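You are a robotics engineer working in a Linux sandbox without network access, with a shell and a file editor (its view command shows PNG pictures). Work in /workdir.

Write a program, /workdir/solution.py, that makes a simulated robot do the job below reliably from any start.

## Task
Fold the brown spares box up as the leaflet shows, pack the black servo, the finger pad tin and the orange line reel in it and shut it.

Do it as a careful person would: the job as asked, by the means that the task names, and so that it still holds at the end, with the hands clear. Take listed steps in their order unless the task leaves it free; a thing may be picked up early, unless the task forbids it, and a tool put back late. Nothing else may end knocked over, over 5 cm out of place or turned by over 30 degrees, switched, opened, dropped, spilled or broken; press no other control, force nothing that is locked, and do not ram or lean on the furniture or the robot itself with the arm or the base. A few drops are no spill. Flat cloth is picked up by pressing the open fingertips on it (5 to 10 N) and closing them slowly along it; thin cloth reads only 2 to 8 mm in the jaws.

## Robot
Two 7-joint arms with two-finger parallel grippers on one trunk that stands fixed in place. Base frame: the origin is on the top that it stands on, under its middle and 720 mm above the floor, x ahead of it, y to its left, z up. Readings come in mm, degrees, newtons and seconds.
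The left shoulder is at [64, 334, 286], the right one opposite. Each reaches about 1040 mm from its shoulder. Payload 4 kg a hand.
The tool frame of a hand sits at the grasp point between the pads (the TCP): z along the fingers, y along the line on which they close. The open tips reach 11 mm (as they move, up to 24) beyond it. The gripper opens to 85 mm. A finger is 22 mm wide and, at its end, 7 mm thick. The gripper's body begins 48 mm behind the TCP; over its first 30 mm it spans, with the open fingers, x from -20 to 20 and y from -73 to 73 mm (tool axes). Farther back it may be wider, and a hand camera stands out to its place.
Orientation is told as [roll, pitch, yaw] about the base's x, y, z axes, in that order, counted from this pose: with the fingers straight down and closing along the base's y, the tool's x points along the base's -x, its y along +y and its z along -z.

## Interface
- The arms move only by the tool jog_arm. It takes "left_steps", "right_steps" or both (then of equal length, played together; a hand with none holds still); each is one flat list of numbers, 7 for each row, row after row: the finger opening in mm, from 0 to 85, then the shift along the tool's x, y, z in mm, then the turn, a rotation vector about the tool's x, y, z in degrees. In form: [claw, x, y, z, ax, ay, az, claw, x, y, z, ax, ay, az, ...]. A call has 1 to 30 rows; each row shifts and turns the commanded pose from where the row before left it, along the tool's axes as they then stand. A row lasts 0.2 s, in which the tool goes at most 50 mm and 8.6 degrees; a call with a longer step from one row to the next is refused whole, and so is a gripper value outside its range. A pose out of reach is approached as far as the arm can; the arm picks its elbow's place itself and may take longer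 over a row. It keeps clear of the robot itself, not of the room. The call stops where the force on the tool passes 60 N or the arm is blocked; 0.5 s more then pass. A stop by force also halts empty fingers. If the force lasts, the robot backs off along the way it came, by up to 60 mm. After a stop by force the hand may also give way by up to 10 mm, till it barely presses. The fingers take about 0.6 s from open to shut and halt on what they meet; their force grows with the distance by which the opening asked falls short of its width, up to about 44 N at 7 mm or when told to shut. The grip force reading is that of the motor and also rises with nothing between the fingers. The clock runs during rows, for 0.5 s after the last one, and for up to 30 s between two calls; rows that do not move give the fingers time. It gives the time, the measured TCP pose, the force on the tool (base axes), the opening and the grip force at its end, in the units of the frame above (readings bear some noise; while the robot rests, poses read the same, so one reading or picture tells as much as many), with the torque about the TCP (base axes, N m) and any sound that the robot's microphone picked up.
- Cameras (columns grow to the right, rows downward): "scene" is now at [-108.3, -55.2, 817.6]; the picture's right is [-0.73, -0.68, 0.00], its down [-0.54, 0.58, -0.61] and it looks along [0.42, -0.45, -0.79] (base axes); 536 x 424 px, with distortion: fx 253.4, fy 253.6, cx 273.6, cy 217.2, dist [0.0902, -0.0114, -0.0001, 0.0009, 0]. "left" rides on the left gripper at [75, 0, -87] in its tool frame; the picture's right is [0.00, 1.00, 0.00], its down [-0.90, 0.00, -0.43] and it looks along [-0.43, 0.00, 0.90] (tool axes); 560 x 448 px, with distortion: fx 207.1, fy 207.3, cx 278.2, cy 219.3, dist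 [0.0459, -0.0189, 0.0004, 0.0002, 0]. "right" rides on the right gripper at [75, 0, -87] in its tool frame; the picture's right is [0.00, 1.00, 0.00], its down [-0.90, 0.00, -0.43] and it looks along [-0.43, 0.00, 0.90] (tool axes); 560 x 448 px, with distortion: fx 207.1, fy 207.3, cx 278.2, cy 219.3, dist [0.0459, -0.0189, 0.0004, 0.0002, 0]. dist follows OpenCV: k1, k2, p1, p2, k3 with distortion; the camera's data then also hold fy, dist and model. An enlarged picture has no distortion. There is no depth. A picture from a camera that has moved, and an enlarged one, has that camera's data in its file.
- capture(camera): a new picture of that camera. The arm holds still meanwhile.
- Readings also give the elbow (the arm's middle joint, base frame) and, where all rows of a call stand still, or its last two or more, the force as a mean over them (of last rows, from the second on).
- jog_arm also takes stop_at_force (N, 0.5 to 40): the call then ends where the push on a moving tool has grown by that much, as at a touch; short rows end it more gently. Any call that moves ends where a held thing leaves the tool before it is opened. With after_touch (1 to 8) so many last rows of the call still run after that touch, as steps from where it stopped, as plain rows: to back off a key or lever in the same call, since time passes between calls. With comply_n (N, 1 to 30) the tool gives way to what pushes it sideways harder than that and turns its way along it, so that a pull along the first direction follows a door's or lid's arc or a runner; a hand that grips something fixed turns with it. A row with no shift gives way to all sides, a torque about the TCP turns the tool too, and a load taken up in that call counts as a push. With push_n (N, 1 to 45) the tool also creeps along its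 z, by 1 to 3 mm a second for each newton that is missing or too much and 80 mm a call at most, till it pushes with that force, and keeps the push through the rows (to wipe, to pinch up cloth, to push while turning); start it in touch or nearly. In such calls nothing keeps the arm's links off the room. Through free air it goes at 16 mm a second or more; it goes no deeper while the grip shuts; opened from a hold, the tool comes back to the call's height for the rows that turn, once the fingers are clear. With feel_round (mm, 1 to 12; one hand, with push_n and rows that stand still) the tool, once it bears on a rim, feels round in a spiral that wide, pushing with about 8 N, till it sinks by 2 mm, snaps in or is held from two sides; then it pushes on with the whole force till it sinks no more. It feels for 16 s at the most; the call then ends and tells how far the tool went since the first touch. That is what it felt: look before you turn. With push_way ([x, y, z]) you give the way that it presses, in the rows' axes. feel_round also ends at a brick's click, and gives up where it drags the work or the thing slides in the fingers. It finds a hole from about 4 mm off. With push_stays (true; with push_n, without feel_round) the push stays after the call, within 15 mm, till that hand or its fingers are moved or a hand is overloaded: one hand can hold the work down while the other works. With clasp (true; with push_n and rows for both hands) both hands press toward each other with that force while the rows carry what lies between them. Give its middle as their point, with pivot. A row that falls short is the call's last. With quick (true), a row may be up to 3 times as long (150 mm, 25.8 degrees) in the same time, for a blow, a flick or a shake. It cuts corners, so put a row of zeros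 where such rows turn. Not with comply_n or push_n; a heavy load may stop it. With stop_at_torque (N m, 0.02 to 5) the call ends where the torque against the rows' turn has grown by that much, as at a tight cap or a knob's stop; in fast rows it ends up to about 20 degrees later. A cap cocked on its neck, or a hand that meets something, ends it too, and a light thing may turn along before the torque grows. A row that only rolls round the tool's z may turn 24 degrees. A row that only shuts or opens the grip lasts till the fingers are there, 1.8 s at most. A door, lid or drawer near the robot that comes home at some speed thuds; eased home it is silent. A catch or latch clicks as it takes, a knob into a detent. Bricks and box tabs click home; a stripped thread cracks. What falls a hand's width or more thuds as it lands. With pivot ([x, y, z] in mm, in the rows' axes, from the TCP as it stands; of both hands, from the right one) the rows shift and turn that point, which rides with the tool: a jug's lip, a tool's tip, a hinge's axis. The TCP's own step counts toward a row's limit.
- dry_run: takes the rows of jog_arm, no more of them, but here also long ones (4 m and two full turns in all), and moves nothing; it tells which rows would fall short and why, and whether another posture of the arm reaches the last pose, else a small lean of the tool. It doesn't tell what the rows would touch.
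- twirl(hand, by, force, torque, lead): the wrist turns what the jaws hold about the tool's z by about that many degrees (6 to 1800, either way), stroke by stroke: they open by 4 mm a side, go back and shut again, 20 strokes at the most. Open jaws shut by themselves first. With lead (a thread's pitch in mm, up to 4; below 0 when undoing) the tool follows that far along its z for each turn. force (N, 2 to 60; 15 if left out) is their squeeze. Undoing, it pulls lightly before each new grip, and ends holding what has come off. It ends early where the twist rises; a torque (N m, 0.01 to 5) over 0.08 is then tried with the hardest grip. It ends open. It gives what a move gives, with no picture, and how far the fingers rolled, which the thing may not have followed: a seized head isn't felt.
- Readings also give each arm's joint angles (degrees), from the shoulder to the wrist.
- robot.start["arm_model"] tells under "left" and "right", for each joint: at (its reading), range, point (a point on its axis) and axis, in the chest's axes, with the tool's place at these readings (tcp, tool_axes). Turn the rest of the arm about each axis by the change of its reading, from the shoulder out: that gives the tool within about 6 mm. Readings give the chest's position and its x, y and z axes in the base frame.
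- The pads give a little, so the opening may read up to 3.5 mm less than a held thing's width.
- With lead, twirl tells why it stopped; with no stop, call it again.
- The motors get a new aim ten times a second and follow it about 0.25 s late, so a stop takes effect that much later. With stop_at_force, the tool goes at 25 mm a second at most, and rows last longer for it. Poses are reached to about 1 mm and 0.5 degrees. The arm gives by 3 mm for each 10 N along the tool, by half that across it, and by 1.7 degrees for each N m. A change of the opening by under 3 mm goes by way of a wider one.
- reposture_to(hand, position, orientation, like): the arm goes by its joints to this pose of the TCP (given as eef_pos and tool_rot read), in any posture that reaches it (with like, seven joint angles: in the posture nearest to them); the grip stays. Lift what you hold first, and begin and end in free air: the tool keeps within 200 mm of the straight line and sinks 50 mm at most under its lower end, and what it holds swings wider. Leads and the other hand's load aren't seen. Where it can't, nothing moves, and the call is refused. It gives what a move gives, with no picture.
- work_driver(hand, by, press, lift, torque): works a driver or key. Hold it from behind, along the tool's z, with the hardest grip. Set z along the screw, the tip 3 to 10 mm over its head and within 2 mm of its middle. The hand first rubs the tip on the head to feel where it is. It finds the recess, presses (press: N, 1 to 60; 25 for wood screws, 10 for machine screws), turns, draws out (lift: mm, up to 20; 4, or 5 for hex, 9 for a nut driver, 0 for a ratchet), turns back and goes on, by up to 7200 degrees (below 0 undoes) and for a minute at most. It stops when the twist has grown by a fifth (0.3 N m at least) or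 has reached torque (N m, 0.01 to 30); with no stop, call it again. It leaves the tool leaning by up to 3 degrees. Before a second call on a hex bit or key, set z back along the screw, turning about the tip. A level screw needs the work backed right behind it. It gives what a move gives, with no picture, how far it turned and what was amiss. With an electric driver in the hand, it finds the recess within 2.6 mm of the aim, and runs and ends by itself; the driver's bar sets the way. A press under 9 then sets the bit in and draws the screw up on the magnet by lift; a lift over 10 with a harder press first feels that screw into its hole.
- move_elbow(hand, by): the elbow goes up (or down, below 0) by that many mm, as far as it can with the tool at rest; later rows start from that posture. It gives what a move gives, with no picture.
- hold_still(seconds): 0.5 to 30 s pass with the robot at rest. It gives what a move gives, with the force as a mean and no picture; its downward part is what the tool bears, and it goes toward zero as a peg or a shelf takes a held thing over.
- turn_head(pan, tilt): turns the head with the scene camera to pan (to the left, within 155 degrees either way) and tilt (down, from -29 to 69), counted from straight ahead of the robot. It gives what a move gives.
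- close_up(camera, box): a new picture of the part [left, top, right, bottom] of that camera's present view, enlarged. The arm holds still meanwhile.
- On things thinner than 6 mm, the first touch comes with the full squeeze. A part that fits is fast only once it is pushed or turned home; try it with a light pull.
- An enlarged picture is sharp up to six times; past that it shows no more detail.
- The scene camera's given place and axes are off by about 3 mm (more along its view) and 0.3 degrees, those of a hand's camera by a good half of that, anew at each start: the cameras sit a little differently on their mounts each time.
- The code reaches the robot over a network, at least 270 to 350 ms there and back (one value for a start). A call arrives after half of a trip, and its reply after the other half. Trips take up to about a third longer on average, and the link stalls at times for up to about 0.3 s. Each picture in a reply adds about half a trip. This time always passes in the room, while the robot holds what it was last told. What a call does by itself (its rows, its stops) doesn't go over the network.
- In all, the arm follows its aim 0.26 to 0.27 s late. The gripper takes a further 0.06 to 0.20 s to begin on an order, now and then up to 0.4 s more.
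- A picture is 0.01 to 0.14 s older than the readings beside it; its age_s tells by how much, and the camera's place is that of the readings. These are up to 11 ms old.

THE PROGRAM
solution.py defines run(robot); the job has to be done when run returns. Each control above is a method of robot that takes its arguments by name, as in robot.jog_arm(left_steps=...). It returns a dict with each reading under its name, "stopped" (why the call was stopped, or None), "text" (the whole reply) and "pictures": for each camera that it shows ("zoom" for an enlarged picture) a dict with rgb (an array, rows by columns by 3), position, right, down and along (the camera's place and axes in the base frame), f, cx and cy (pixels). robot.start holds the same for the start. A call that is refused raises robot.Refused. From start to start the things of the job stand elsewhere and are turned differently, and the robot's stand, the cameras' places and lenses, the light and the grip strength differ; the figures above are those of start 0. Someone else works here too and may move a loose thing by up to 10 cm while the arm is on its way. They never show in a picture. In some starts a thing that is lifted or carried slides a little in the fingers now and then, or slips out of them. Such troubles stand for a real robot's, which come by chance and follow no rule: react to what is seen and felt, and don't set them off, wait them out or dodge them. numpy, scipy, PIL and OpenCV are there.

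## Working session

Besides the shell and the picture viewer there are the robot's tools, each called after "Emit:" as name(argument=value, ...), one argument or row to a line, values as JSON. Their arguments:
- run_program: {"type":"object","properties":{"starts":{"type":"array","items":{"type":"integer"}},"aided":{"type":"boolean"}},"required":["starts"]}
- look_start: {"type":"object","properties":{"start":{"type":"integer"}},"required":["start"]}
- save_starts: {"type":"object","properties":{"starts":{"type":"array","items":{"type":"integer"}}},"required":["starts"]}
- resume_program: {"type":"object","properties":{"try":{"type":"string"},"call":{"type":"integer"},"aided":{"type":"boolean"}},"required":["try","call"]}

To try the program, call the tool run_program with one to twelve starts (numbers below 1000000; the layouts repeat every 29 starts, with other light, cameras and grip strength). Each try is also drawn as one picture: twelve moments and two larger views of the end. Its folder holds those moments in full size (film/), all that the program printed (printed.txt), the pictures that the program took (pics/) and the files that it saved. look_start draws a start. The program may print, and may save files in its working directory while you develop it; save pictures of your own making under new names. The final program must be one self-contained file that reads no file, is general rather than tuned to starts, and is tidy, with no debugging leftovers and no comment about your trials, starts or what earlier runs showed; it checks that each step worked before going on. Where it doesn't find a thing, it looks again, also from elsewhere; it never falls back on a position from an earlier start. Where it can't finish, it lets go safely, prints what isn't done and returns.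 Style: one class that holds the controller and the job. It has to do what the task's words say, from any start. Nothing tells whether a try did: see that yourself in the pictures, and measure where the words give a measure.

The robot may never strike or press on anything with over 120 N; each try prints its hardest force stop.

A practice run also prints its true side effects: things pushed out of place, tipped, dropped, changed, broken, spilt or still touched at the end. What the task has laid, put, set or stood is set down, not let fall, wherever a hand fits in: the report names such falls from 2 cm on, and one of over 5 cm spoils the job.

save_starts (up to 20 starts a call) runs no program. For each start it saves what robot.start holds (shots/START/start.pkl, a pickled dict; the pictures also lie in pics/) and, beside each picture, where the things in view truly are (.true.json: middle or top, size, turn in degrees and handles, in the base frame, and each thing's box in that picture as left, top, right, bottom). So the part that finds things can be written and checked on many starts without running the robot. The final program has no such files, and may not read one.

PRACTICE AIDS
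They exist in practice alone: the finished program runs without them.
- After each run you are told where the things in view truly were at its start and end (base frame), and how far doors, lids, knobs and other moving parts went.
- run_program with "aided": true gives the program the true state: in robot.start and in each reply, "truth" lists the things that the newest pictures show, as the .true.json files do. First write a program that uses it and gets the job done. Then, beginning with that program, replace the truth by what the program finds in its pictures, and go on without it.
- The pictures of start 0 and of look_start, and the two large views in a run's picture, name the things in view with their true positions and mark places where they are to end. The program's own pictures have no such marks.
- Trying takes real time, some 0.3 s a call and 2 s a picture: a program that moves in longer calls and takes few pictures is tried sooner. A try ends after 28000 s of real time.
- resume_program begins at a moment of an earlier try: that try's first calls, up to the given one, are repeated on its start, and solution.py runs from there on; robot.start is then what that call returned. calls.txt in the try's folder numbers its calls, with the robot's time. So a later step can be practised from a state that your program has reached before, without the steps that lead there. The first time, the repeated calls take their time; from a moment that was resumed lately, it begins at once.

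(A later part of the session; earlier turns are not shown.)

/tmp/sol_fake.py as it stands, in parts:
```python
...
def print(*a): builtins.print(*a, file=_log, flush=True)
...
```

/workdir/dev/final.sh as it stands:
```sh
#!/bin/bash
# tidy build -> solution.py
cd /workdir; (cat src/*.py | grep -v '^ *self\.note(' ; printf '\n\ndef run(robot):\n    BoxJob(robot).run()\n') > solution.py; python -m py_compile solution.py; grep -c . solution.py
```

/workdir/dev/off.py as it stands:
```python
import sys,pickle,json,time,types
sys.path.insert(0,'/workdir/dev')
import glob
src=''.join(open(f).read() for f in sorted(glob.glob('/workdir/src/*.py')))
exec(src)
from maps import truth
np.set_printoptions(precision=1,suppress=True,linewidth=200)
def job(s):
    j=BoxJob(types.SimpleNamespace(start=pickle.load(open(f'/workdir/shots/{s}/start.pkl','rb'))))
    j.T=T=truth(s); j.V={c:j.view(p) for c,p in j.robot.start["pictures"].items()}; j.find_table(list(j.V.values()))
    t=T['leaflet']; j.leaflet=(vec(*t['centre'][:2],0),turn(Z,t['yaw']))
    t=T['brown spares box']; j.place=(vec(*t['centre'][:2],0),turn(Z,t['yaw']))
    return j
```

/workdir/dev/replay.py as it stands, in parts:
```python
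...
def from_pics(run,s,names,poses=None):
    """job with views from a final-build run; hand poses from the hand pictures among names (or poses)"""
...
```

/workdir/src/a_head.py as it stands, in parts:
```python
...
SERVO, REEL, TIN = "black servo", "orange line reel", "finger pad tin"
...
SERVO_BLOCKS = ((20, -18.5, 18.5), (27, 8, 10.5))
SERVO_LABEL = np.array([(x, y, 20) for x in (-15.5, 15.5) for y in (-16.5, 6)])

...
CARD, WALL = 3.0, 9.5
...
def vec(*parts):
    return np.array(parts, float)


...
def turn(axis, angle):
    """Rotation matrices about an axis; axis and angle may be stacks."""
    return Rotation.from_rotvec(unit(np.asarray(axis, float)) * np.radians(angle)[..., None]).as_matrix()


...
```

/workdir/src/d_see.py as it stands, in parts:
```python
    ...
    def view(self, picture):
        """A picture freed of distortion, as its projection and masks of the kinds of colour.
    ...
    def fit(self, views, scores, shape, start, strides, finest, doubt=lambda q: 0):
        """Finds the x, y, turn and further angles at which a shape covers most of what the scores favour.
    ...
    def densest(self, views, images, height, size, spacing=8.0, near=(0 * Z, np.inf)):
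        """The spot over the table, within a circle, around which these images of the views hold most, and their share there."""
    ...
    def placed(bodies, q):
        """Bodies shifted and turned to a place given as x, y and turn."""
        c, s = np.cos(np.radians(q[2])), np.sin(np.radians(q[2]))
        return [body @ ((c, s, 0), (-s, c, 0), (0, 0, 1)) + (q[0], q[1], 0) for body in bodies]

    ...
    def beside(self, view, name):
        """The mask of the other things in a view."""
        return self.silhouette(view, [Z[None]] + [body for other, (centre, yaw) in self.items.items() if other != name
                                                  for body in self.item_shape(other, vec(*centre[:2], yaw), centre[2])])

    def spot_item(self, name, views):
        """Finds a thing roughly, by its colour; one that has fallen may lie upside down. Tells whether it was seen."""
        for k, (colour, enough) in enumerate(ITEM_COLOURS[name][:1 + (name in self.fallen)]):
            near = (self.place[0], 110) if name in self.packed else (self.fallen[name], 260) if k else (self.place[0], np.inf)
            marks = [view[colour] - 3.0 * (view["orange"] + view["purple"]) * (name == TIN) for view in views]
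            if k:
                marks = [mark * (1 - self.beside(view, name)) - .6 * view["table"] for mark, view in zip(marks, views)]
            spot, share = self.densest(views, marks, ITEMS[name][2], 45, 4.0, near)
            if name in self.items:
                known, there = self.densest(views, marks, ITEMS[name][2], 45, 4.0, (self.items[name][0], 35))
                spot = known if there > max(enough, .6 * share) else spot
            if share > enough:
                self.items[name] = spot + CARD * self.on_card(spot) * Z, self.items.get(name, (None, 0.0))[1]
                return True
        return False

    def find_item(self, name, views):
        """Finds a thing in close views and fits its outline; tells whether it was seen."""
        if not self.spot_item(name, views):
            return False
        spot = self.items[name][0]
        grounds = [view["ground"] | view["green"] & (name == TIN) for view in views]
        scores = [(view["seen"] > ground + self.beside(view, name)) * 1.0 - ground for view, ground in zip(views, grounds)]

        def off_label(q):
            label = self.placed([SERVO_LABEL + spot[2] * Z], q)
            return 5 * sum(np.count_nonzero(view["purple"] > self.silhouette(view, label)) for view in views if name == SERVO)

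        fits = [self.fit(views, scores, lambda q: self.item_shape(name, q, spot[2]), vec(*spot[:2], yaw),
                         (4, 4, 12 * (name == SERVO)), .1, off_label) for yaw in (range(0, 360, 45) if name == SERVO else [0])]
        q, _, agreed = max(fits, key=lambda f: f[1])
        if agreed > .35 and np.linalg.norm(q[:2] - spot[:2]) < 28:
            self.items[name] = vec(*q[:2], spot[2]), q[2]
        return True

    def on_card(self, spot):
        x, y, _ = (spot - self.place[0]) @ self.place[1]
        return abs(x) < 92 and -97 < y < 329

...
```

View /tmp/m.png

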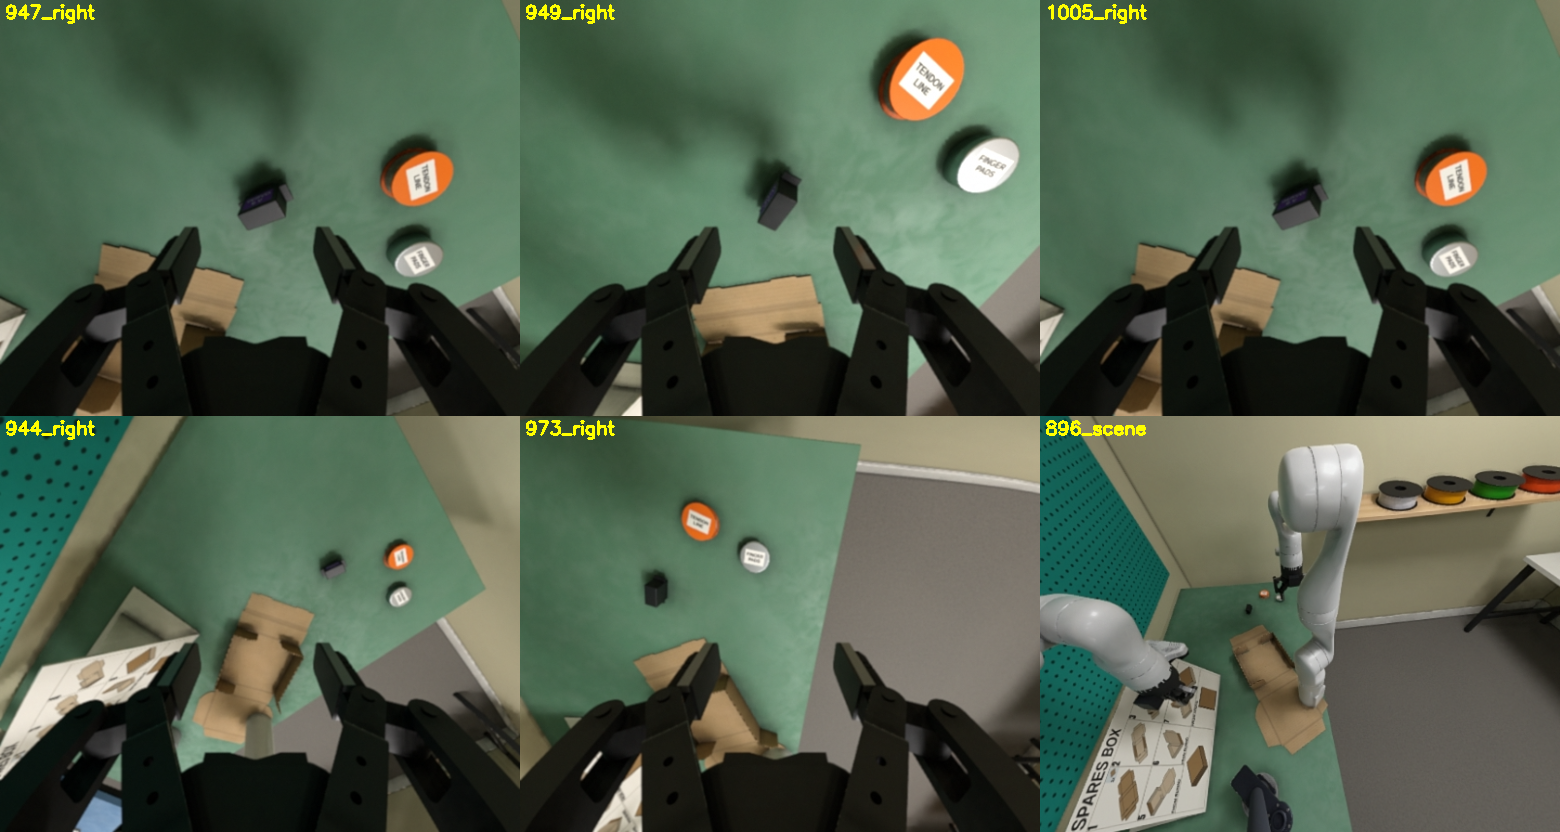

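```bash
cd /workdir && cat > /tmp/t.py <<'E'
import sys; sys.path.insert(0,'/workdir/dev')
from replay import *
for n in ['947_right','949_right','1005_right','944_right','973_right','977_right','1002_right']:
    j=from_pics('078_start122',122,[n])
    j.items={TIN:(vec(519,-669,0),0.),REEL:(vec(611,-640,0),0.)}; j.fallen={SERVO:vec(587,-500,0)}
    j.place=(vec(300,-350,0),turn(Z,0.))
    v=j.views[0]; out=[n]
    for col,pen in (('purple',0),('black',.6),('grey',.6)):
        m=v[col]*(1-j.beside(v,SERVO))-pen*v['table']
        s,sh=j.densest([v],[m],20.,45,4.,(j.fallen[SERVO],260)); out.append(f'{col} {s[:2]} {sh:.2f}')
    for size,h in ((45,20.),(28,20.),(28,30.)):
        m=(v['black']|v['purple']|v['grey'])*(1-j.beside(v,SERVO))-.6*v['table']
        s,sh=j.densest([v],[m],h,size,4.,(j.fallen[SERVO],260)); out.append(f'all{size}/{h} {s[:2]} {sh:.2f}')
    print(*out,sep=' | ')
    if j.spot_item(SERVO,[v]): print('   spot',j.items[SERVO])
    j.items[SERVO]=(vec(587,-500,0),0.)
    import cv2
    im=np.zeros(v['seen'].shape+(3,),np.uint8); im[v['table']]=(0,90,0); im[v['black']]=(255,0,0); im[v['grey']]=(200,200,200); im[v['purple']]=(255,0,255)
    cv2.imwrite(f'/tmp/c_{n}.png',im)
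E
python /tmp/t.py; grep -n -i "servo" runs/078_start122/*.txt | head -12
```

```text
947_right | purple [ 592. -494.] 0.17 | black [ 588. -502.] 0.18 | grey [ 588. -502.] 0.01 | all45/20.0 [ 588. -502.] 0.31 | all28/20.0 [ 588. -502.] 0.70 | all28/30.0 [ 592. -502.] 0.65
   spot (array([ 592., -494.,    0.]), 0.0)
949_right | purple [ -500. -1150.] 0.00 | black [ 588. -502.] 0.17 | grey [ -500. -1150.] 0.00 | all45/20.0 [ 588. -502.] 0.17 | all28/20.0 [ 584. -498.] 0.59 | all28/30.0 [ 592. -502.] 0.55
1005_right | purple [ 596. -494.] 0.15 | black [ 588. -502.] 0.17 | grey [ -500. -1150.] 0.00 | all45/20.0 [ 592. -502.] 0.30 | all28/20.0 [ 588. -498.] 0.69 | all28/30.0 [ 592. -498.] 0.67
   spot (array([ 596., -494.,    0.]), 0.0)
944_right | purple [ 596. -494.] 0.13 | black [ 592. -502.] 0.35 | grey [ 588. -506.] 0.22 | all45/20.0 [ 592. -502.] 0.49 | all28/20.0 [ 592. -502.] 0.88 | all28/30.0 [ 592. -498.] 0.86
   spot (array([ 596., -494.,    0.]), 0.0)
973_right | purple [ -500. -1150.] 0.00 | black [ 420. -454.] 0.28 | grey [ -500. -1150.] 0.00 | all45/20.0 [ 420. -454.] 0.28 | all28/20.0 [ 416. -454.] 0.54 | all28/30.0 [ 420. -466.] 0.49
977_right | purple [ 600. -498.] 0.09 | black [ 588. -502.] 0.41 | grey [ 588. -502.] 0.20 | all45/20.0 [ 592. -502.] 0.47 | all28/20.0 [ 592. -502.] 0.87 | all28/30.0 [ 592. -498.] 0.85
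   spot (array([ 588., -502.,    0.]), 0.0)
1002_right | purple [ 596. -498.] 0.19 | black [ 592. -498.] 0.06 | grey [ 584. -506.] 0.26 | all45/20.0 [ 588. -502.] 0.52 | all28/20.0 [ 588. -502.] 0.90 | all28/30.0 [ 592. -498.] 0.88
   spot (array([ 596., -498.,    0.]), 0.0)
runs/078_start122/printed.txt:1:Not finished, as the black servo was not seen. Not folded: left back ear, front wall, right lid wing, left lid wing, lid flap, back wall, lid. Not packed: black servo, finger pad tin, orange line reel.
```

```bash
cd /workdir && python - <<'E'
import sys
sys.path.insert(0,'dev'); from ed import sub
sub('src/a_head.py','''SERVO_LABEL =''','''SERVO_STANDING = ((20, -10, 10), (20.1, -10, 10))
SERVO_LABEL =''') if 0 else None
sub('src/d_see.py','''                self.items[name] = spot + CARD * self.on_card(spot) * Z, self.items.get(name, (None, 0.0))[1]
                return True
        return False

    def find_item(self, name, views):
        """Finds a thing in close views and fits its outline; tells whether it was seen."""
        if not self.spot_item(name, views):
            return False
''','''                self.items[name] = spot + CARD * self.on_card(spot) * Z, self.items.get(name, (None, 0.0))[1]
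                return True
        return False

    def find_on_edge(self, views):
        """Looks whether the fallen servo stands on a narrow face near its known place, and fits its outline if so."""
        marks = [(view["black"] | view["grey"] | view["purple"]) * (1 - self.beside(view, SERVO)) for view in views]
        marks = [mark - .6 * view["ground"] for mark, view in zip(marks, views)]
        spot, share = self.densest(views, marks, 25.0, 28, 4.0, (self.items[SERVO][0], 35))
        if share < .45:
            return False
        level = CARD * self.on_card(spot)
        scores = [(view["seen"] > view["ground"] + self.beside(view, SERVO)) * 1.0 - view["ground"] for view in views]
        fits = [self.fit(views, scores, lambda q: self.placed([SERVO_ON_EDGE + level * Z], q), vec(*spot[:2], yaw), (4, 4, 12), .1)
                for yaw in range(0, 180, 45)]
        q = max(fits, key=lambda f: f[1])[0]
        self.items[SERVO] = vec(*q[:2], level), q[2]
        return True

    def find_item(self, name, views):
        """Finds a thing in close views and fits its outline; tells whether it was seen."""
        if not self.spot_item(name, views):
            return name == SERVO and name in self.fallen and self.find_on_edge(views)
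''')
sub('src/a_head.py','''SERVO_LABEL =''','''SERVO_ON_EDGE = np.array(list(itertools.product((-20, 20), (-10, 10), (0, 37))))
SERVO_LABEL =''')
E
cat > /tmp/t.py <<'E'
import sys; sys.path.insert(0,'/workdir/dev')
from replay import *
for n in ['947_right','949_right','1005_right','944_right','973_right','977_right','1002_right']:
    j=from_pics('078_start122',122,[n])
    j.items={TIN:(vec(519,-669,0),0.),REEL:(vec(611,-640,0),0.),SERVO:(vec(596,-494,0),0.)}; j.fallen={SERVO:vec(587,-500,0)}
    j.place=(vec(300,-350,0),turn(Z,0.)); j.on_card=lambda s:False
    a=j.find_item(SERVO,j.views); r=j.items[SERVO]
    j.items[SERVO]=(vec(596,-494,0),0.); b=j.find_on_edge(j.views)
    print(n,a,r,'| edge',b,j.items[SERVO])
E
python /tmp/t.py
```

```text
947_right True (array([ 591. , -501.5,    0. ]), np.float64(151.5)) | edge True (array([ 597.5, -501. ,    0. ]), np.float64(136.5))
949_right True (array([ 595.5, -504.5,    0. ]), np.float64(-52.5)) | edge True (array([ 595.5, -504.5,    0. ]), np.float64(-52.5))
1005_right True (array([ 591.5, -501. ,    0. ]), np.float64(153.0)) | edge True (array([ 595.5, -500. ,    0. ]), np.float64(-42.0))
944_right True (array([ 590.5, -503.5,    0. ]), np.float64(141.0)) | edge True (array([ 590., -499.,    0.]), np.float64(135.0))
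973_right True (array([ 590.5, -502.5,    0. ]), np.float64(100.5)) | edge True (array([ 590.5, -502.5,    0. ]), np.float64(100.5))
977_right True (array([ 589., -503.,    0.]), np.float64(150.0)) | edge True (array([ 591., -499.,    0.]), np.float64(-42.0))
1002_right True (array([ 590., -503.,    0.]), np.float64(132.0)) | edge True (array([ 590. , -498.5,    0. ]), np.float64(127.5))
```

```bash
cd /workdir && bash dev/final.sh && awk 'length>140' solution.py | wc -l && python -c "import solution" && python -m pyflakes solution.py; cp solution.py old/final_079.py; wc -l solution.py
```

```text
1772
0
2007 solution.py
python3.13: No module named pyflakes
```

Emit:
run_program(
  starts=[125,126,127,128,129,130,131,132,133,134,135,136],
)

```text
start 125: the program ran to its end; ended at 825 s after 358 calls; force stops 0; side effects: none; picture: runs/079_start125/film.png
truly, at the start (base frame, mm): brown spares box middle [156.0, 147.0, 2.0], turned 4.0 degrees; black servo middle [157.0, -128.0, 10.0], turned 74.0 degrees; brown spares box inside top [156.0, 148.0, 3.0], turned 4.0 degrees; finger pad tin middle [223.0, -304.0, 10.0], turned 34.0 degrees; orange line reel middle [295.0, -130.0, 10.0], turned -84.0 degrees; leaflet middle [506.0, 189.0, 133.0], turned -93.0 degrees; brown spares box right front ear middle [280.0, 32.0, 2.0], turned to -0.0 degrees (shut 90.0, open 0.0); brown spares box right side middle [272.0, 154.0, 2.0], turned to 0.0 degrees (shut 90.0, open 0.0); brown spares box right back ear middle [264.0, 274.0, 2.0], turned to 0.0 degrees (shut 90.0, open 0.0); brown spares box front wall middle [164.0, 26.0, 2.0], turned to -0.0 degrees (shut 90.0, open 0.0)
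truly, at the end (base frame, mm): brown spares box wall top middle [458.0, -249.0, 51.0], turned to 87.1 degrees (shut 90.0, open 0.0); brown spares box front wall middle [460.0, -252.0, 26.0], turned to 89.4 degrees (shut 90.0, open 0.0); brown spares box inner wall middle [455.0, -246.0, 27.0], turned to 92.1 degrees (shut 90.0, open 0.0); leaflet middle [506.0, 189.0, 133.0], turned -93.0 degrees; brown spares box lid middle [392.0, -173.0, 48.0], turned to 94.0 degrees (shut 90.0, open 0.0); brown spares box left side middle [327.0, -238.0, 26.0], turned to 89.5 degrees (shut 90.0, open 0.0); brown spares box left lid wing middle [330.0, -230.0, 29.0], turned to 98.2 degrees (shut 90.0, open 0.0); brown spares box right side middle [466.0, -118.0, 26.0], turned to 89.5 degrees (shut 90.0, open 0.0); brown spares box back wall middle [333.0, -104.0, 26.0], turned to 87.6 degrees (shut 90.0, open 0.0)
truly, parts that move: brown spares box right front ear turns from 90 (shut) to 0 (open) degrees: -0 at the start, -78.4 to 150.5 on the way, 89.6 at the end; brown spares box right side turns from 90 (shut) to 0 (open) degrees: 0 at the start, -0.1 to 161.2 on the way, 89.5 at the end; brown spares box right back ear turns from 90 (shut) to 0 (open) degrees: 0 at the start, -78.4 to 152.5 on the way, 89.5 at the end; brown spares box front wall turns from 90 (shut) to 0 (open) degrees: -0 at the start, -0.1 to 90.9 on the way, 89.4 at the end; brown spares box inner wall turns from 90 (shut) to 0 (open) degrees: 0 at the start, 0 to 109.9 on the way, 92.1 at the end; brown spares box wall top turns from 90 (shut) to 0 (open) degrees: -0 at the start, -0 to 96.4 on the way, 87.1 at the end; brown spares box left front ear turns from 90 (shut) to 0 (open) degrees: -0 at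 the start, -77.7 to 160.2 on the way, 89.6 at the end; brown spares box left side turns from 90 (shut) to 0 (open) degrees: 0 at the start, 0 to 161 on the way, 89.5 at the end
The box is folded, packed and shut.

start 126: the program ran to its end; ended at 717 s after 313 calls; force stops 0; side effects: none; picture: runs/079_start126/film.png
truly, at the start (base frame, mm): brown spares box middle [298.0, -388.0, 2.0], turned 56.0 degrees; black servo middle [426.0, -625.0, 10.0], turned -110.0 degrees; brown spares box inside top [297.0, -387.0, 3.0], turned 56.0 degrees; finger pad tin middle [485.0, -560.0, 10.0], turned 134.0 degrees; orange line reel middle [632.0, -613.0, 10.0], turned 91.0 degrees; leaflet middle [479.0, -60.0, 133.0], turned -50.0 degrees; brown spares box left front ear middle [336.0, -552.0, 2.0], turned to -0.0 degrees (shut 90.0, open 0.0); brown spares box left side middle [234.0, -484.0, 2.0], turned to 0.0 degrees (shut 90.0, open 0.0); brown spares box right back ear middle [262.0, -224.0, 2.0], turned to 0.0 degrees (shut 90.0, open 0.0); brown spares box right side middle [362.0, -291.0, 2.0], turned to 0.0 degrees (shut 90.0, open 0.0); brown spares box right lid wing middle [156.0, -166.0, 2.0], turned to 0.0 degrees (shut 90.0, open 0.0); brown spares box left back ear middle [133.0, -417.0, 2.0], turned to 0.0 degrees (shut 90.0, open 0.0); brown spares box wall top middle [422.0, -470.0, 2.0], turned to -0.0 degrees (shut 90.0, open 0.0); brown spares box front wall middle [399.0, -455.0, 2.0], turned to -0.0 degrees (shut 90.0, open 0.0); brown spares box inner wall middle [445.0, -485.0, 2.0], turned to 0.0 degrees (shut 90.0, open 0.0)
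truly, at the end (base frame, mm): brown spares box middle [387.0, -330.0, 2.0], turned 56.0 degrees; brown spares box left side middle [336.0, -407.0, 26.0], turned to 89.5 degrees (shut 90.0, open 0.0); brown spares box wall top middle [465.0, -382.0, 51.0], turned to 85.8 degrees (shut 90.0, open 0.0); leaflet middle [479.0, -60.0, 133.0], turned -50.0 degrees; brown spares box front wall middle [468.0, -384.0, 26.0], turned to 89.4 degrees (shut 90.0, open 0.0); brown spares box inner wall middle [462.0, -380.0, 27.0], turned to 93.4 degrees (shut 90.0, open 0.0); brown spares box back wall middle [306.0, -276.0, 26.0], turned to 87.6 degrees (shut 90.0, open 0.0); brown spares box lid middle [382.0, -327.0, 48.0], turned to 94.2 degrees (shut 90.0, open 0.0); brown spares box right side middle [438.0, -254.0, 26.0], turned to 90.0 degrees (shut 90.0, open 0.0)
truly, parts that move: brown spares box left front ear turns from 90 (shut) to 0 (open) degrees: -0 at the start, -75.5 to 148.8 on the way, 89.6 at the end; brown spares box left side turns from 90 (shut) to 0 (open) degrees: 0 at the start, 0 to 160.4 on the way, 89.5 at the end; brown spares box right back ear turns from 90 (shut) to 0 (open) degrees: 0 at the start, -77.2 to 156.9 on the way, 89.4 at the end; brown spares box right side turns from 90 (shut) to 0 (open) degrees: 0 at the start, -0.1 to 160.8 on the way, 90 at the end; brown spares box right lid wing turns from 90 (shut) to 0 (open) degrees: 0 at the start, 0 to 172 on the way, 98.7 at the end; brown spares box left back ear turns from 90 (shut) to 0 (open) degrees: 0 at the start, -75.5 to 154.8 on the way, 89.5 at the end; brown spares box wall top turns from 90 (shut) to 0 (open) degrees: -0 at the start, -0 to 96.8 on the way, 85.8 at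 the end; brown spares box front wall turns from 90 (shut) to 0 (open) degrees: -0 at the start, -0 to 91.3 on the way, 89.4 at the end
The box is folded, packed and shut.

start 127: the program ran to its end; ended at 733 s after 316 calls; force stops 0; side effects: none; picture: runs/079_start127/film.png
truly, at the start (base frame, mm): brown spares box middle [191.0, -216.0, 2.0], turned 29.0 degrees; black servo middle [322.0, -484.0, 10.0], turned -30.0 degrees; brown spares box inside top [190.0, -215.0, 3.0], turned 29.0 degrees; finger pad tin middle [361.0, -575.0, 10.0], turned -83.0 degrees; orange line reel middle [578.0, -392.0, 10.0], turned 74.0 degrees; leaflet middle [397.0, 43.0, 133.0], turned -41.0 degrees; brown spares box right front ear middle [352.0, -266.0, 2.0], turned to -0.0 degrees (shut 90.0, open 0.0); brown spares box inner wall middle [277.0, -370.0, 2.0], turned to 0.0 degrees (shut 90.0, open 0.0); brown spares box wall top middle [264.0, -346.0, 2.0], turned to -0.0 degrees (shut 90.0, open 0.0); brown spares box front wall middle [250.0, -322.0, 2.0], turned to -0.0 degrees (shut 90.0, open 0.0); brown spares box right side middle [292.0, -159.0, 2.0], turned to 0.0 degrees (shut 90.0, open 0.0); brown spares box left front ear middle [150.0, -380.0, 2.0], turned to -0.0 degrees (shut 90.0, open 0.0); brown spares box right back ear middle [233.0, -54.0, 2.0], turned to 0.0 degrees (shut 90.0, open 0.0)
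truly, at the end (base frame, mm): brown spares box middle [506.0, -266.0, 2.0], turned 84.0 degrees; leaflet middle [397.0, 43.0, 133.0], turned -41.0 degrees; brown spares box left side middle [497.0, -358.0, 26.0], turned to 89.5 degrees (shut 90.0, open 0.0); brown spares box left lid wing middle [493.0, -350.0, 28.0], turned to 97.9 degrees (shut 90.0, open 0.0); brown spares box right back ear middle [420.0, -193.0, 26.0], turned to 89.5 degrees (shut 90.0, open 0.0); brown spares box lid middle [499.0, -266.0, 48.0], turned to 94.2 degrees (shut 90.0, open 0.0); brown spares box back wall middle [409.0, -256.0, 26.0], turned to 87.6 degrees (shut 90.0, open 0.0); brown spares box wall top middle [599.0, -276.0, 51.0], turned to 87.2 degrees (shut 90.0, open 0.0); brown spares box inner wall middle [595.0, -276.0, 27.0], turned to 92.0 degrees (shut 90.0, open 0.0); brown spares box front wall middle [602.0, -276.0, 26.0], turned to 89.4 degrees (shut 90.0, open 0.0); brown spares box right lid wing middle [510.0, -182.0, 28.0], turned to 97.8 degrees (shut 90.0, open 0.0); brown spares box right side middle [516.0, -175.0, 26.0], turned to 89.5 degrees (shut 90.0, open 0.0)
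truly, parts that move: brown spares box right front ear turns from 90 (shut) to 0 (open) degrees: -0 at the start, -76.9 to 148.9 on the way, 89.6 at the end; brown spares box inner wall turns from 90 (shut) to 0 (open) degrees: 0 at the start, 0 to 108.9 on the way, 92 at the end; brown spares box wall top turns from 90 (shut) to 0 (open) degrees: -0 at the start, -0 to 96.2 on the way, 87.2 at the end; brown spares box front wall turns from 90 (shut) to 0 (open) degrees: -0 at the start, -0.1 to 91.1 on the way, 89.4 at the end; brown spares box right side turns from 90 (shut) to 0 (open) degrees: 0 at the start, 0 to 160.8 on the way, 89.5 at the end; brown spares box left front ear turns from 90 (shut) to 0 (open) degrees: -0 at the start, -66.7 to 150.6 on the way, 89.6 at the end; brown spares box right back ear turns from 90 (shut) to 0 (open) degrees: 0 at the start, -76.8 to 155.7 on the way, 89.5 at the end; brown spares box left side turns from 90 (shut) to 0 (open) degrees: 0 at the start, 0 to 159.5 on the way, 89.5 at the end
The box is folded, packed and shut.

start 128: the program ran to its end; ended at 666 s after 298 calls; force stops 0; side effects: none; picture: runs/079_start128/film.png
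truly, at the start (base frame, mm): brown spares box middle [212.0, -213.0, 2.0], turned 75.0 degrees; black servo middle [286.0, -540.0, 10.0], turned 23.0 degrees; brown spares box inside top [210.0, -212.0, 3.0], turned 75.0 degrees; finger pad tin middle [467.0, -590.0, 10.0], turned 155.0 degrees; orange line reel middle [436.0, -430.0, 10.0], turned 165.0 degrees; leaflet middle [433.0, 35.0, 133.0], turned -43.0 degrees; brown spares box right front ear middle [360.0, -133.0, 2.0], turned to -0.0 degrees (shut 90.0, open 0.0); brown spares box inner wall middle [382.0, -259.0, 2.0], turned to 0.0 degrees (shut 90.0, open 0.0); brown spares box wall top middle [356.0, -252.0, 2.0], turned to -0.0 degrees (shut 90.0, open 0.0); brown spares box front wall middle [329.0, -244.0, 2.0], turned to -0.0 degrees (shut 90.0, open 0.0); brown spares box right side middle [242.0, -100.0, 2.0], turned to 0.0 degrees (shut 90.0, open 0.0)
truly, at the end (base frame, mm): brown spares box middle [463.0, -306.0, 2.0], turned 69.0 degrees; leaflet middle [433.0, 35.0, 133.0], turned -43.0 degrees; brown spares box left side middle [431.0, -392.0, 26.0], turned to 89.5 degrees (shut 90.0, open 0.0); brown spares box left front ear middle [529.0, -397.0, 26.0], turned to 89.6 degrees (shut 90.0, open 0.0); brown spares box back wall middle [372.0, -272.0, 26.0], turned to 87.6 degrees (shut 90.0, open 0.0); brown spares box wall top middle [551.0, -339.0, 51.0], turned to 88.7 degrees (shut 90.0, open 0.0); brown spares box lid middle [456.0, -303.0, 48.0], turned to 94.0 degrees (shut 90.0, open 0.0); brown spares box inner wall middle [547.0, -337.0, 27.0], turned to 90.5 degrees (shut 90.0, open 0.0); brown spares box lid flap middle [543.0, -336.0, 25.0], turned to 85.7 degrees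 (shut 90.0, open 0.0); brown spares box front wall middle [554.0, -340.0, 26.0], turned to 89.4 degrees (shut 90.0, open 0.0); brown spares box right lid wing middle [489.0, -226.0, 29.0], turned to 98.6 degrees (shut 90.0, open 0.0); brown spares box right side middle [495.0, -220.0, 26.0], turned to 89.5 degrees (shut 90.0, open 0.0)
truly, parts that move: brown spares box right front ear turns from 90 (shut) to 0 (open) degrees: -0 at the start, -77.7 to 147.1 on the way, 89.6 at the end; brown spares box inner wall turns from 90 (shut) to 0 (open) degrees: 0 at the start, 0 to 109.6 on the way, 90.5 at the end; brown spares box wall top turns from 90 (shut) to 0 (open) degrees: -0 at the start, -0 to 96.8 on the way, 88.7 at the end; brown spares box front wall turns from 90 (shut) to 0 (open) degrees: -0 at the start, -0.1 to 91.1 on the way, 89.4 at the end; brown spares box right side turns from 90 (shut) to 0 (open) degrees: 0 at the start, 0 to 161 on the way, 89.5 at the end; brown spares box left front ear turns from 90 (shut) to 0 (open) degrees: -0 at the start, -65.4 to 156.3 on the way, 89.6 at the end; brown spares box left side turns from 90 (shut) to 0 (open) degrees: 0 at the start, 0 to 159.1 on the way, 89.5 at the end; brown spares box left back ear turns from 90 (shut) to 0 (open) degrees: 0 at the start, -72.1 to 151.3 on the way, 89.5 at the end
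The box is folded, packed and shut.

start 129: the program ran to its end; ended at 795 s after 338 calls; force stops 0; side effects: none; picture: runs/079_start129/film.png
truly, at the start (base frame, mm): brown spares box middle [192.0, 140.0, 2.0], turned -19.0 degrees; black servo middle [44.0, -211.0, 10.0], turned -23.0 degrees; brown spares box inside top [193.0, 142.0, 3.0], turned -19.0 degrees; finger pad tin middle [143.0, -237.0, 10.0], turned 167.0 degrees; orange line reel middle [378.0, -135.0, 10.0], turned -105.0 degrees; leaflet middle [509.0, 190.0, 133.0], turned -90.0 degrees; brown spares box right side middle [302.0, 103.0, 2.0], turned to 0.0 degrees (shut 90.0, open 0.0); brown spares box right back ear middle [341.0, 217.0, 2.0], turned to 0.0 degrees (shut 90.0, open 0.0); brown spares box right front ear middle [263.0, -13.0, 2.0], turned to -0.0 degrees (shut 90.0, open 0.0); brown spares box right lid wing middle [371.0, 334.0, 2.0], turned to 0.0 degrees (shut 90.0, open 0.0); brown spares box back wall middle [232.0, 255.0, 2.0], turned to -0.0 degrees (shut 90.0, open 0.0); brown spares box front wall middle [153.0, 26.0, 2.0], turned to -0.0 degrees (shut 90.0, open 0.0); brown spares box lid middle [269.0, 365.0, 2.0], turned to 0.0 degrees (shut 90.0, open 0.0); brown spares box wall top middle [144.0, -1.0, 2.0], turned to -0.0 degrees (shut 90.0, open 0.0); brown spares box inner wall middle [135.0, -27.0, 2.0], turned to 0.0 degrees (shut 90.0, open 0.0)
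truly, at the end (base frame, mm): brown spares box middle [396.0, -210.0, 2.0], turned 39.0 degrees; brown spares box inside top [395.0, -209.0, 3.0], turned 39.0 degrees; leaflet middle [509.0, 190.0, 133.0], turned -90.0 degrees; brown spares box wall top middle [455.0, -283.0, 51.0], turned to 88.4 degrees (shut 90.0, open 0.0); brown spares box left side middle [324.0, -268.0, 26.0], turned to 89.4 degrees (shut 90.0, open 0.0); brown spares box front wall middle [457.0, -285.0, 26.0], turned to 89.4 degrees (shut 90.0, open 0.0); brown spares box inner wall middle [452.0, -280.0, 27.0], turned to 90.7 degrees (shut 90.0, open 0.0); brown spares box left lid wing middle [327.0, -260.0, 29.0], turned to 96.4 degrees (shut 90.0, open 0.0); brown spares box lid flap middle [449.0, -276.0, 26.0], turned to 86.0 degrees (shut 90.0, open 0.0); brown spares box lid middle [391.0, -204.0, 48.0], turned to 93.7 degrees (shut 90.0, open 0.0); brown spares box left back ear middle [287.0, -178.0, 26.0], turned to 89.5 degrees (shut 90.0, open 0.0); brown spares box right lid wing middle [459.0, -154.0, 29.0], turned to 98.1 degrees (shut 90.0, open 0.0); brown spares box right side middle [467.0, -152.0, 26.0], turned to 89.4 degrees (shut 90.0, open 0.0); brown spares box back wall middle [334.0, -134.0, 26.0], turned to 87.5 degrees (shut 90.0, open 0.0)
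truly, parts that move: brown spares box right side turns from 90 (shut) to 0 (open) degrees: 0 at the start, 0 to 161.2 on the way, 89.4 at the end; brown spares box right back ear turns from 90 (shut) to 0 (open) degrees: 0 at the start, -78.5 to 150 on the way, 89.5 at the end; brown spares box right front ear turns from 90 (shut) to 0 (open) degrees: -0 at the start, -78.5 to 151.3 on the way, 89.6 at the end; brown spares box right lid wing turns from 90 (shut) to 0 (open) degrees: 0 at the start, 0 to 172 on the way, 98.1 at the end; brown spares box back wall turns from 90 (shut) to 0 (open) degrees: -0 at the start, -0.2 to 90.5 on the way, 87.5 at the end; brown spares box front wall turns from 90 (shut) to 0 (open) degrees: -0 at the start, -0.1 to 90.9 on the way, 89.4 at the end; brown spares box lid turns from 90 (shut) to 0 (open) degrees: 0 at the start, -0.4 to 93.7 on the way, 93.7 at the end; brown spares box wall top turns from 90 (shut) to 0 (open) degrees: -0 at the start, -0 to 96.8 on the way, 88.4 at the end
The box is folded, packed and shut.

start 130: the program ran to its end; ended at 624 s after 299 calls; force stops 1, the hardest at 60 N; side effects: none; picture: runs/079_start130/film.png
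truly, at the start (base frame, mm): brown spares box middle [296.0, -409.0, 2.0], turned 15.0 degrees; black servo middle [473.0, -679.0, 10.0], turned -162.0 degrees; brown spares box inside top [295.0, -407.0, 3.0], turned 15.0 degrees; finger pad tin middle [517.0, -510.0, 10.0], turned 157.0 degrees; orange line reel middle [667.0, -415.0, 10.0], turned -84.0 degrees; leaflet middle [423.0, -12.0, 133.0], turned -54.0 degrees; brown spares box right side middle [408.0, -378.0, 2.0], turned to 0.0 degrees (shut 90.0, open 0.0); brown spares box right back ear middle [375.0, -261.0, 2.0], turned to 0.0 degrees (shut 90.0, open 0.0); brown spares box right front ear middle [440.0, -496.0, 2.0], turned to -0.0 degrees (shut 90.0, open 0.0); brown spares box right lid wing middle [334.0, -148.0, 2.0], turned to 0.0 degrees (shut 90.0, open 0.0); brown spares box back wall middle [263.0, -292.0, 2.0], turned to -0.0 degrees (shut 90.0, open 0.0); brown spares box front wall middle [328.0, -526.0, 2.0], turned to -0.0 degrees (shut 90.0, open 0.0); brown spares box wall top middle [335.0, -552.0, 2.0], turned to -0.0 degrees (shut 90.0, open 0.0); brown spares box inner wall middle [342.0, -579.0, 2.0], turned to 0.0 degrees (shut 90.0, open 0.0); brown spares box lid middle [233.0, -180.0, 2.0], turned to 0.0 degrees (shut 90.0, open 0.0); brown spares box left side middle [184.0, -439.0, 2.0], turned to 0.0 degrees (shut 90.0, open 0.0)
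truly, at the end (base frame, mm): brown spares box middle [489.0, -437.0, 2.0], turned 65.0 degrees; black servo middle [610.0, -762.0, 10.0], turned 179.0 degrees; brown spares box inside top [488.0, -436.0, 3.0], turned 65.0 degrees; finger pad tin middle [661.0, -366.0, 10.0], turned -166.0 degrees; orange line reel middle [700.0, -219.0, 10.0], turned -83.0 degrees; leaflet middle [402.0, -41.0, 133.0], turned -43.0 degrees; brown spares box left side middle [451.0, -520.0, 26.0], turned to 89.2 degrees (shut 90.0, open 0.0); brown spares box left back ear middle [377.0, -455.0, 26.0], turned to 87.7 degrees (shut 90.0, open 0.0); brown spares box lid flap middle [182.0, -293.0, 18.0], turned to 57.2 degrees (shut 90.0, open 0.0); brown spares box right lid wing middle [306.0, -260.0, 20.0], turned to 101.2 degrees (shut 90.0, open 0.0); brown spares box left lid wing middle [236.0, -411.0, 21.0], turned to 98.6 degrees (shut 90.0, open 0.0); brown spares box back wall middle [379.0, -385.0, 2.0], turned to -0.0 degrees (shut 90.0, open 0.0); brown spares box wall top middle [574.0, -476.0, 51.0], turned to 89.2 degrees (shut 90.0, open 0.0); brown spares box inner wall middle [571.0, -474.0, 27.0], turned to 89.9 degrees (shut 90.0, open 0.0); brown spares box front wall middle [577.0, -477.0, 26.0], turned to 89.4 degrees (shut 90.0, open 0.0); brown spares box lid middle [274.0, -337.0, 2.0], turned to 0.0 degrees (shut 90.0, open 0.0)
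truly, parts that move: brown spares box right side turns from 90 (shut) to 0 (open) degrees: 0 at the start, -0.1 to 158.9 on the way, 89.2 at the end; brown spares box right back ear turns from 90 (shut) to 0 (open) degrees: 0 at the start, -65.4 to 154.9 on the way, 86.8 at the end; brown spares box right front ear turns from 90 (shut) to 0 (open) degrees: -0 at the start, -71.3 to 153.1 on the way, 89.6 at the end; brown spares box right lid wing turns from 90 (shut) to 0 (open) degrees: 0 at the start, 0 to 172 on the way, 101.2 at the end; brown spares box back wall turns from 90 (shut) to 0 (open) degrees: -0 at the start, -1.4 to 0.6 on the way, -0 at the end; brown spares box front wall turns from 90 (shut) to 0 (open) degrees: -0 at the start, -0 to 91.1 on the way, 89.4 at the end; brown spares box wall top turns from 90 (shut) to 0 (open) degrees: -0 at the start, -0 to 97.1 on the way, 89.2 at the end; brown spares box inner wall turns from 90 (shut) to 0 (open) degrees: 0 at the start, 0 to 108.7 on the way, 89.9 at the end
Not finished, as no free spot was found for the finger pad tin. Not folded: back wall, lid. Not packed: black servo, finger pad tin, orange line reel.

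start 131: the program ran to its end; ended at 713 s after 322 calls; force stops 0; side effects: none; picture: runs/079_start131/film.png
truly, at the start (base frame, mm): brown spares box middle [242.0, -196.0, 2.0], turned 78.0 degrees; black servo middle [244.0, -458.0, 10.0], turned -44.0 degrees; brown spares box inside top [240.0, -196.0, 3.0], turned 78.0 degrees; finger pad tin middle [419.0, -571.0, 10.0], turned 59.0 degrees; orange line reel middle [443.0, -476.0, 10.0], turned 94.0 degrees; leaflet middle [425.0, 27.0, 133.0], turned -45.0 degrees; brown spares box right front ear middle [386.0, -108.0, 2.0], turned to -0.0 degrees (shut 90.0, open 0.0); brown spares box right side middle [266.0, -82.0, 2.0], turned to 0.0 degrees (shut 90.0, open 0.0); brown spares box front wall middle [360.0, -221.0, 2.0], turned to -0.0 degrees (shut 90.0, open 0.0); brown spares box wall top middle [388.0, -227.0, 2.0], turned to -0.0 degrees (shut 90.0, open 0.0); brown spares box inner wall middle [415.0, -233.0, 2.0], turned to 0.0 degrees (shut 90.0, open 0.0); brown spares box right back ear middle [148.0, -57.0, 2.0], turned to 0.0 degrees (shut 90.0, open 0.0); brown spares box back wall middle [123.0, -171.0, 2.0], turned to -0.0 degrees (shut 90.0, open 0.0); brown spares box left front ear middle [337.0, -335.0, 2.0], turned to -0.0 degrees (shut 90.0, open 0.0); brown spares box left side middle [218.0, -310.0, 2.0], turned to 0.0 degrees (shut 90.0, open 0.0); brown spares box right lid wing middle [29.0, -42.0, 2.0], turned to 0.0 degrees (shut 90.0, open 0.0)
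truly, at the end (base frame, mm): brown spares box middle [428.0, -313.0, 2.0], turned 66.0 degrees; leaflet middle [425.0, 27.0, 133.0], turned -45.0 degrees; brown spares box left side middle [390.0, -396.0, 26.0], turned to 89.5 degrees (shut 90.0, open 0.0); brown spares box right back ear middle [369.0, -216.0, 26.0], turned to 89.4 degrees (shut 90.0, open 0.0); brown spares box back wall middle [339.0, -273.0, 26.0], turned to 87.6 degrees (shut 90.0, open 0.0); brown spares box wall top middle [513.0, -351.0, 51.0], turned to 86.4 degrees (shut 90.0, open 0.0); brown spares box inner wall middle [510.0, -350.0, 27.0], turned to 92.8 degrees (shut 90.0, open 0.0); brown spares box lid middle [421.0, -310.0, 48.0], turned to 94.2 degrees (shut 90.0, open 0.0); brown spares box right lid wing middle [458.0, -234.0, 29.0], turned to 98.9 degrees (shut 90.0, open 0.0); brown spares box right side middle [466.0, -229.0, 26.0], turned to 89.5 degrees (shut 90.0, open 0.0)
truly, parts that move: brown spares box right front ear turns from 90 (shut) to 0 (open) degrees: -0 at the start, -76.6 to 161.7 on the way, 89.6 at the end; brown spares box right side turns from 90 (shut) to 0 (open) degrees: 0 at the start, 0 to 160.6 on the way, 89.5 at the end; brown spares box front wall turns from 90 (shut) to 0 (open) degrees: -0 at the start, -0.1 to 91.6 on the way, 89.4 at the end; brown spares box wall top turns from 90 (shut) to 0 (open) degrees: -0 at the start, -0.1 to 96.9 on the way, 86.4 at the end; brown spares box inner wall turns from 90 (shut) to 0 (open) degrees: 0 at the start, 0 to 108.4 on the way, 92.8 at the end; brown spares box right back ear turns from 90 (shut) to 0 (open) degrees: 0 at the start, -76.5 to 149.3 on the way, 89.4 at the end; brown spares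 box back wall turns from 90 (shut) to 0 (open) degrees: -0 at the start, -0.9 to 90.5 on the way, 87.6 at the end; brown spares box left front ear turns from 90 (shut) to 0 (open) degrees: -0 at the start, -61.5 to 155.8 on the way, 89.6 at the end
The box is folded, packed and shut.

start 132: the program ran to its end; ended at 700 s after 300 calls; force stops 0; side effects: none; picture: runs/079_start132/film.png
truly, at the start (base frame, mm): brown spares box middle [200.0, 107.0, 2.0], turned -9.0 degrees; black servo middle [229.0, -231.0, 10.0], turned -113.0 degrees; brown spares box inside top [200.0, 108.0, 3.0], turned -9.0 degrees; finger pad tin middle [404.0, -256.0, 10.0], turned 76.0 degrees; orange line reel middle [218.0, -333.0, 10.0], turned -145.0 degrees; leaflet middle [510.0, 97.0, 133.0], turned -86.0 degrees; brown spares box right front ear middle [295.0, -33.0, 2.0], turned to -0.0 degrees (shut 90.0, open 0.0); brown spares box right side middle [315.0, 88.0, 2.0], turned to 0.0 degrees (shut 90.0, open 0.0); brown spares box front wall middle [181.0, -13.0, 2.0], turned to -0.0 degrees (shut 90.0, open 0.0); brown spares box wall top middle [177.0, -41.0, 2.0], turned to -0.0 degrees (shut 90.0, open 0.0); brown spares box inner wall middle [172.0, -68.0, 2.0], turned to 0.0 degrees (shut 90.0, open 0.0); brown spares box right back ear middle [334.0, 208.0, 2.0], turned to 0.0 degrees (shut 90.0, open 0.0); brown spares box back wall middle [219.0, 226.0, 2.0], turned to -0.0 degrees (shut 90.0, open 0.0)
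truly, at the end (base frame, mm): brown spares box back wall middle [259.0, 286.0, 26.0], turned to 88.1 degrees (shut 90.0, open 0.0); brown spares box right side middle [339.0, 179.0, 26.0], turned to 89.8 degrees (shut 90.0, open 0.0); brown spares box lid middle [249.0, 196.0, 48.0], turned to 93.6 degrees (shut 90.0, open 0.0); brown spares box left lid wing middle [165.0, 202.0, 29.0], turned to 98.4 degrees (shut 90.0, open 0.0); leaflet middle [510.0, 97.0, 133.0], turned -86.0 degrees; brown spares box left side middle [157.0, 199.0, 26.0], turned to 89.5 degrees (shut 90.0, open 0.0); brown spares box lid flap middle [239.0, 105.0, 25.0], turned to 86.2 degrees (shut 90.0, open 0.0); brown spares box wall top middle [238.0, 96.0, 51.0], turned to 89.7 degrees (shut 90.0, open 0.0)
truly, parts that move: brown spares box right front ear turns from 90 (shut) to 0 (open) degrees: -0 at the start, -78.5 to 160.1 on the way, 89.6 at the end; brown spares box right side turns from 90 (shut) to 0 (open) degrees: 0 at the start, -0.1 to 161.2 on the way, 89.8 at the end; brown spares box front wall turns from 90 (shut) to 0 (open) degrees: -0 at the start, -0.1 to 90.8 on the way, 89.4 at the end; brown spares box wall top turns from 90 (shut) to 0 (open) degrees: -0 at the start, -0 to 97 on the way, 89.7 at the end; brown spares box inner wall turns from 90 (shut) to 0 (open) degrees: 0 at the start, 0 to 109.1 on the way, 89.5 at the end; brown spares box right back ear turns from 90 (shut) to 0 (open) degrees: 0 at the start, -78.5 to 153.8 on the way, 89.5 at the end; brown spares box back wall turns from 90 (shut) to 0 (open) degrees: -0 at the start, -0.3 to 90.5 on the way, 88.1 at the end; brown spares box left side turns from 90 (shut) to 0 (open) degrees: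 0 at the start, 0 to 161.1 on the way, 89.5 at the end
The box is folded, packed and shut.

start 133: the program ran to its end; ended at 791 s after 361 calls; force stops 0; side effects: none; picture: runs/079_start133/film.png
truly, at the start (base frame, mm): brown spares box middle [259.0, 289.0, 2.0], turned 17.0 degrees; black servo middle [91.0, -174.0, 10.0], turned -64.0 degrees; brown spares box inside top [258.0, 291.0, 3.0], turned 17.0 degrees; finger pad tin middle [96.0, 142.0, 10.0], turned 12.0 degrees; orange line reel middle [238.0, -94.0, 10.0], turned 108.0 degrees; brown spares box inner wall middle [311.0, 121.0, 2.0], turned to 0.0 degrees (shut 90.0, open 0.0); brown spares box wall top middle [303.0, 147.0, 2.0], turned to -0.0 degrees (shut 90.0, open 0.0); leaflet middle [530.0, 357.0, 133.0], turned -88.0 degrees; brown spares box front wall middle [295.0, 173.0, 2.0], turned to -0.0 degrees (shut 90.0, open 0.0); brown spares box right front ear middle [406.0, 207.0, 2.0], turned to -0.0 degrees (shut 90.0, open 0.0); brown spares box left front ear middle [185.0, 138.0, 2.0], turned to -0.0 degrees (shut 90.0, open 0.0); brown spares box right back ear middle [333.0, 439.0, 2.0], turned to 0.0 degrees (shut 90.0, open 0.0); brown spares box right lid wing middle [288.0, 551.0, 2.0], turned to 0.0 degrees (shut 90.0, open 0.0); brown spares box right side middle [370.0, 324.0, 2.0], turned to 0.0 degrees (shut 90.0, open 0.0); brown spares box left side middle [148.0, 255.0, 2.0], turned to 0.0 degrees (shut 90.0, open 0.0); brown spares box lid middle [188.0, 516.0, 2.0], turned to 0.0 degrees (shut 90.0, open 0.0)
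truly, at the end (base frame, mm): leaflet middle [530.0, 357.0, 133.0], turned -88.0 degrees; brown spares box wall top middle [307.0, -15.0, 51.0], turned to 82.5 degrees (shut 90.0, open 0.0); brown spares box front wall middle [307.0, -19.0, 26.0], turned to 89.5 degrees (shut 90.0, open 0.0); brown spares box inner wall middle [307.0, -11.0, 27.0], turned to 96.6 degrees (shut 90.0, open 0.0); brown spares box back wall middle [294.0, 175.0, 26.0], turned to 87.5 degrees (shut 90.0, open 0.0); brown spares box right side middle [392.0, 84.0, 26.0], turned to 89.4 degrees (shut 90.0, open 0.0); brown spares box lid middle [300.0, 85.0, 48.0], turned to 93.7 degrees (shut 90.0, open 0.0); brown spares box left side middle [209.0, 72.0, 26.0], turned to 89.5 degrees (shut 90.0, open 0.0); brown spares box left lid wing middle [216.0, 76.0, 29.0], turned to 98.2 degrees (shut 90.0, open 0.0)
truly, parts that move: brown spares box inner wall turns from 90 (shut) to 0 (open) degrees: 0 at the start, 0 to 107.3 on the way, 96.6 at the end; brown spares box wall top turns from 90 (shut) to 0 (open) degrees: -0 at the start, -0 to 94 on the way, 82.5 at the end; brown spares box front wall turns from 90 (shut) to 0 (open) degrees: -0 at the start, -0.1 to 90.8 on the way, 89.5 at the end; brown spares box right front ear turns from 90 (shut) to 0 (open) degrees: -0 at the start, -69.5 to 163.1 on the way, 89.6 at the end; brown spares box left front ear turns from 90 (shut) to 0 (open) degrees: -0 at the start, -78.7 to 153.1 on the way, 89.6 at the end; brown spares box right back ear turns from 90 (shut) to 0 (open) degrees: 0 at the start, -75.2 to 151.3 on the way, 89.5 at the end; brown spares box right lid wing turns from 90 (shut) to 0 (open) degrees: 0 at the start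, 0 to 172 on the way, 98.4 at the end; brown spares box right side turns from 90 (shut) to 0 (open) degrees: 0 at the start, -0.1 to 160.1 on the way, 89.4 at the end
The box is folded, packed and shut.

start 134: the program ran to its end; ended at 740 s after 321 calls; force stops 0; side effects: none; picture: runs/079_start134/film.png
truly, at the start (base frame, mm): brown spares box middle [292.0, -342.0, 2.0], turned 22.0 degrees; black servo middle [387.0, -595.0, 10.0], turned 102.0 degrees; brown spares box inside top [292.0, -340.0, 3.0], turned 22.0 degrees; finger pad tin middle [467.0, -653.0, 10.0], turned 157.0 degrees; orange line reel middle [569.0, -484.0, 10.0], turned -138.0 degrees; leaflet middle [488.0, -65.0, 133.0], turned -46.0 degrees; brown spares box right front ear middle [446.0, -411.0, 2.0], turned to -0.0 degrees (shut 90.0, open 0.0); brown spares box right side middle [400.0, -297.0, 2.0], turned to 0.0 degrees (shut 90.0, open 0.0); brown spares box front wall middle [339.0, -454.0, 2.0], turned to -0.0 degrees (shut 90.0, open 0.0); brown spares box wall top middle [349.0, -480.0, 2.0], turned to -0.0 degrees (shut 90.0, open 0.0); brown spares box right back ear middle [353.0, -186.0, 2.0], turned to 0.0 degrees (shut 90.0, open 0.0); brown spares box right lid wing middle [298.0, -79.0, 2.0], turned to 0.0 degrees (shut 90.0, open 0.0); brown spares box inner wall middle [360.0, -505.0, 2.0], turned to 0.0 degrees (shut 90.0, open 0.0); brown spares box back wall middle [246.0, -230.0, 2.0], turned to -0.0 degrees (shut 90.0, open 0.0); brown spares box lid middle [202.0, -123.0, 2.0], turned to 0.0 degrees (shut 90.0, open 0.0); brown spares box lid flap middle [159.0, -19.0, 2.0], turned to 0.0 degrees (shut 90.0, open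 0.0)
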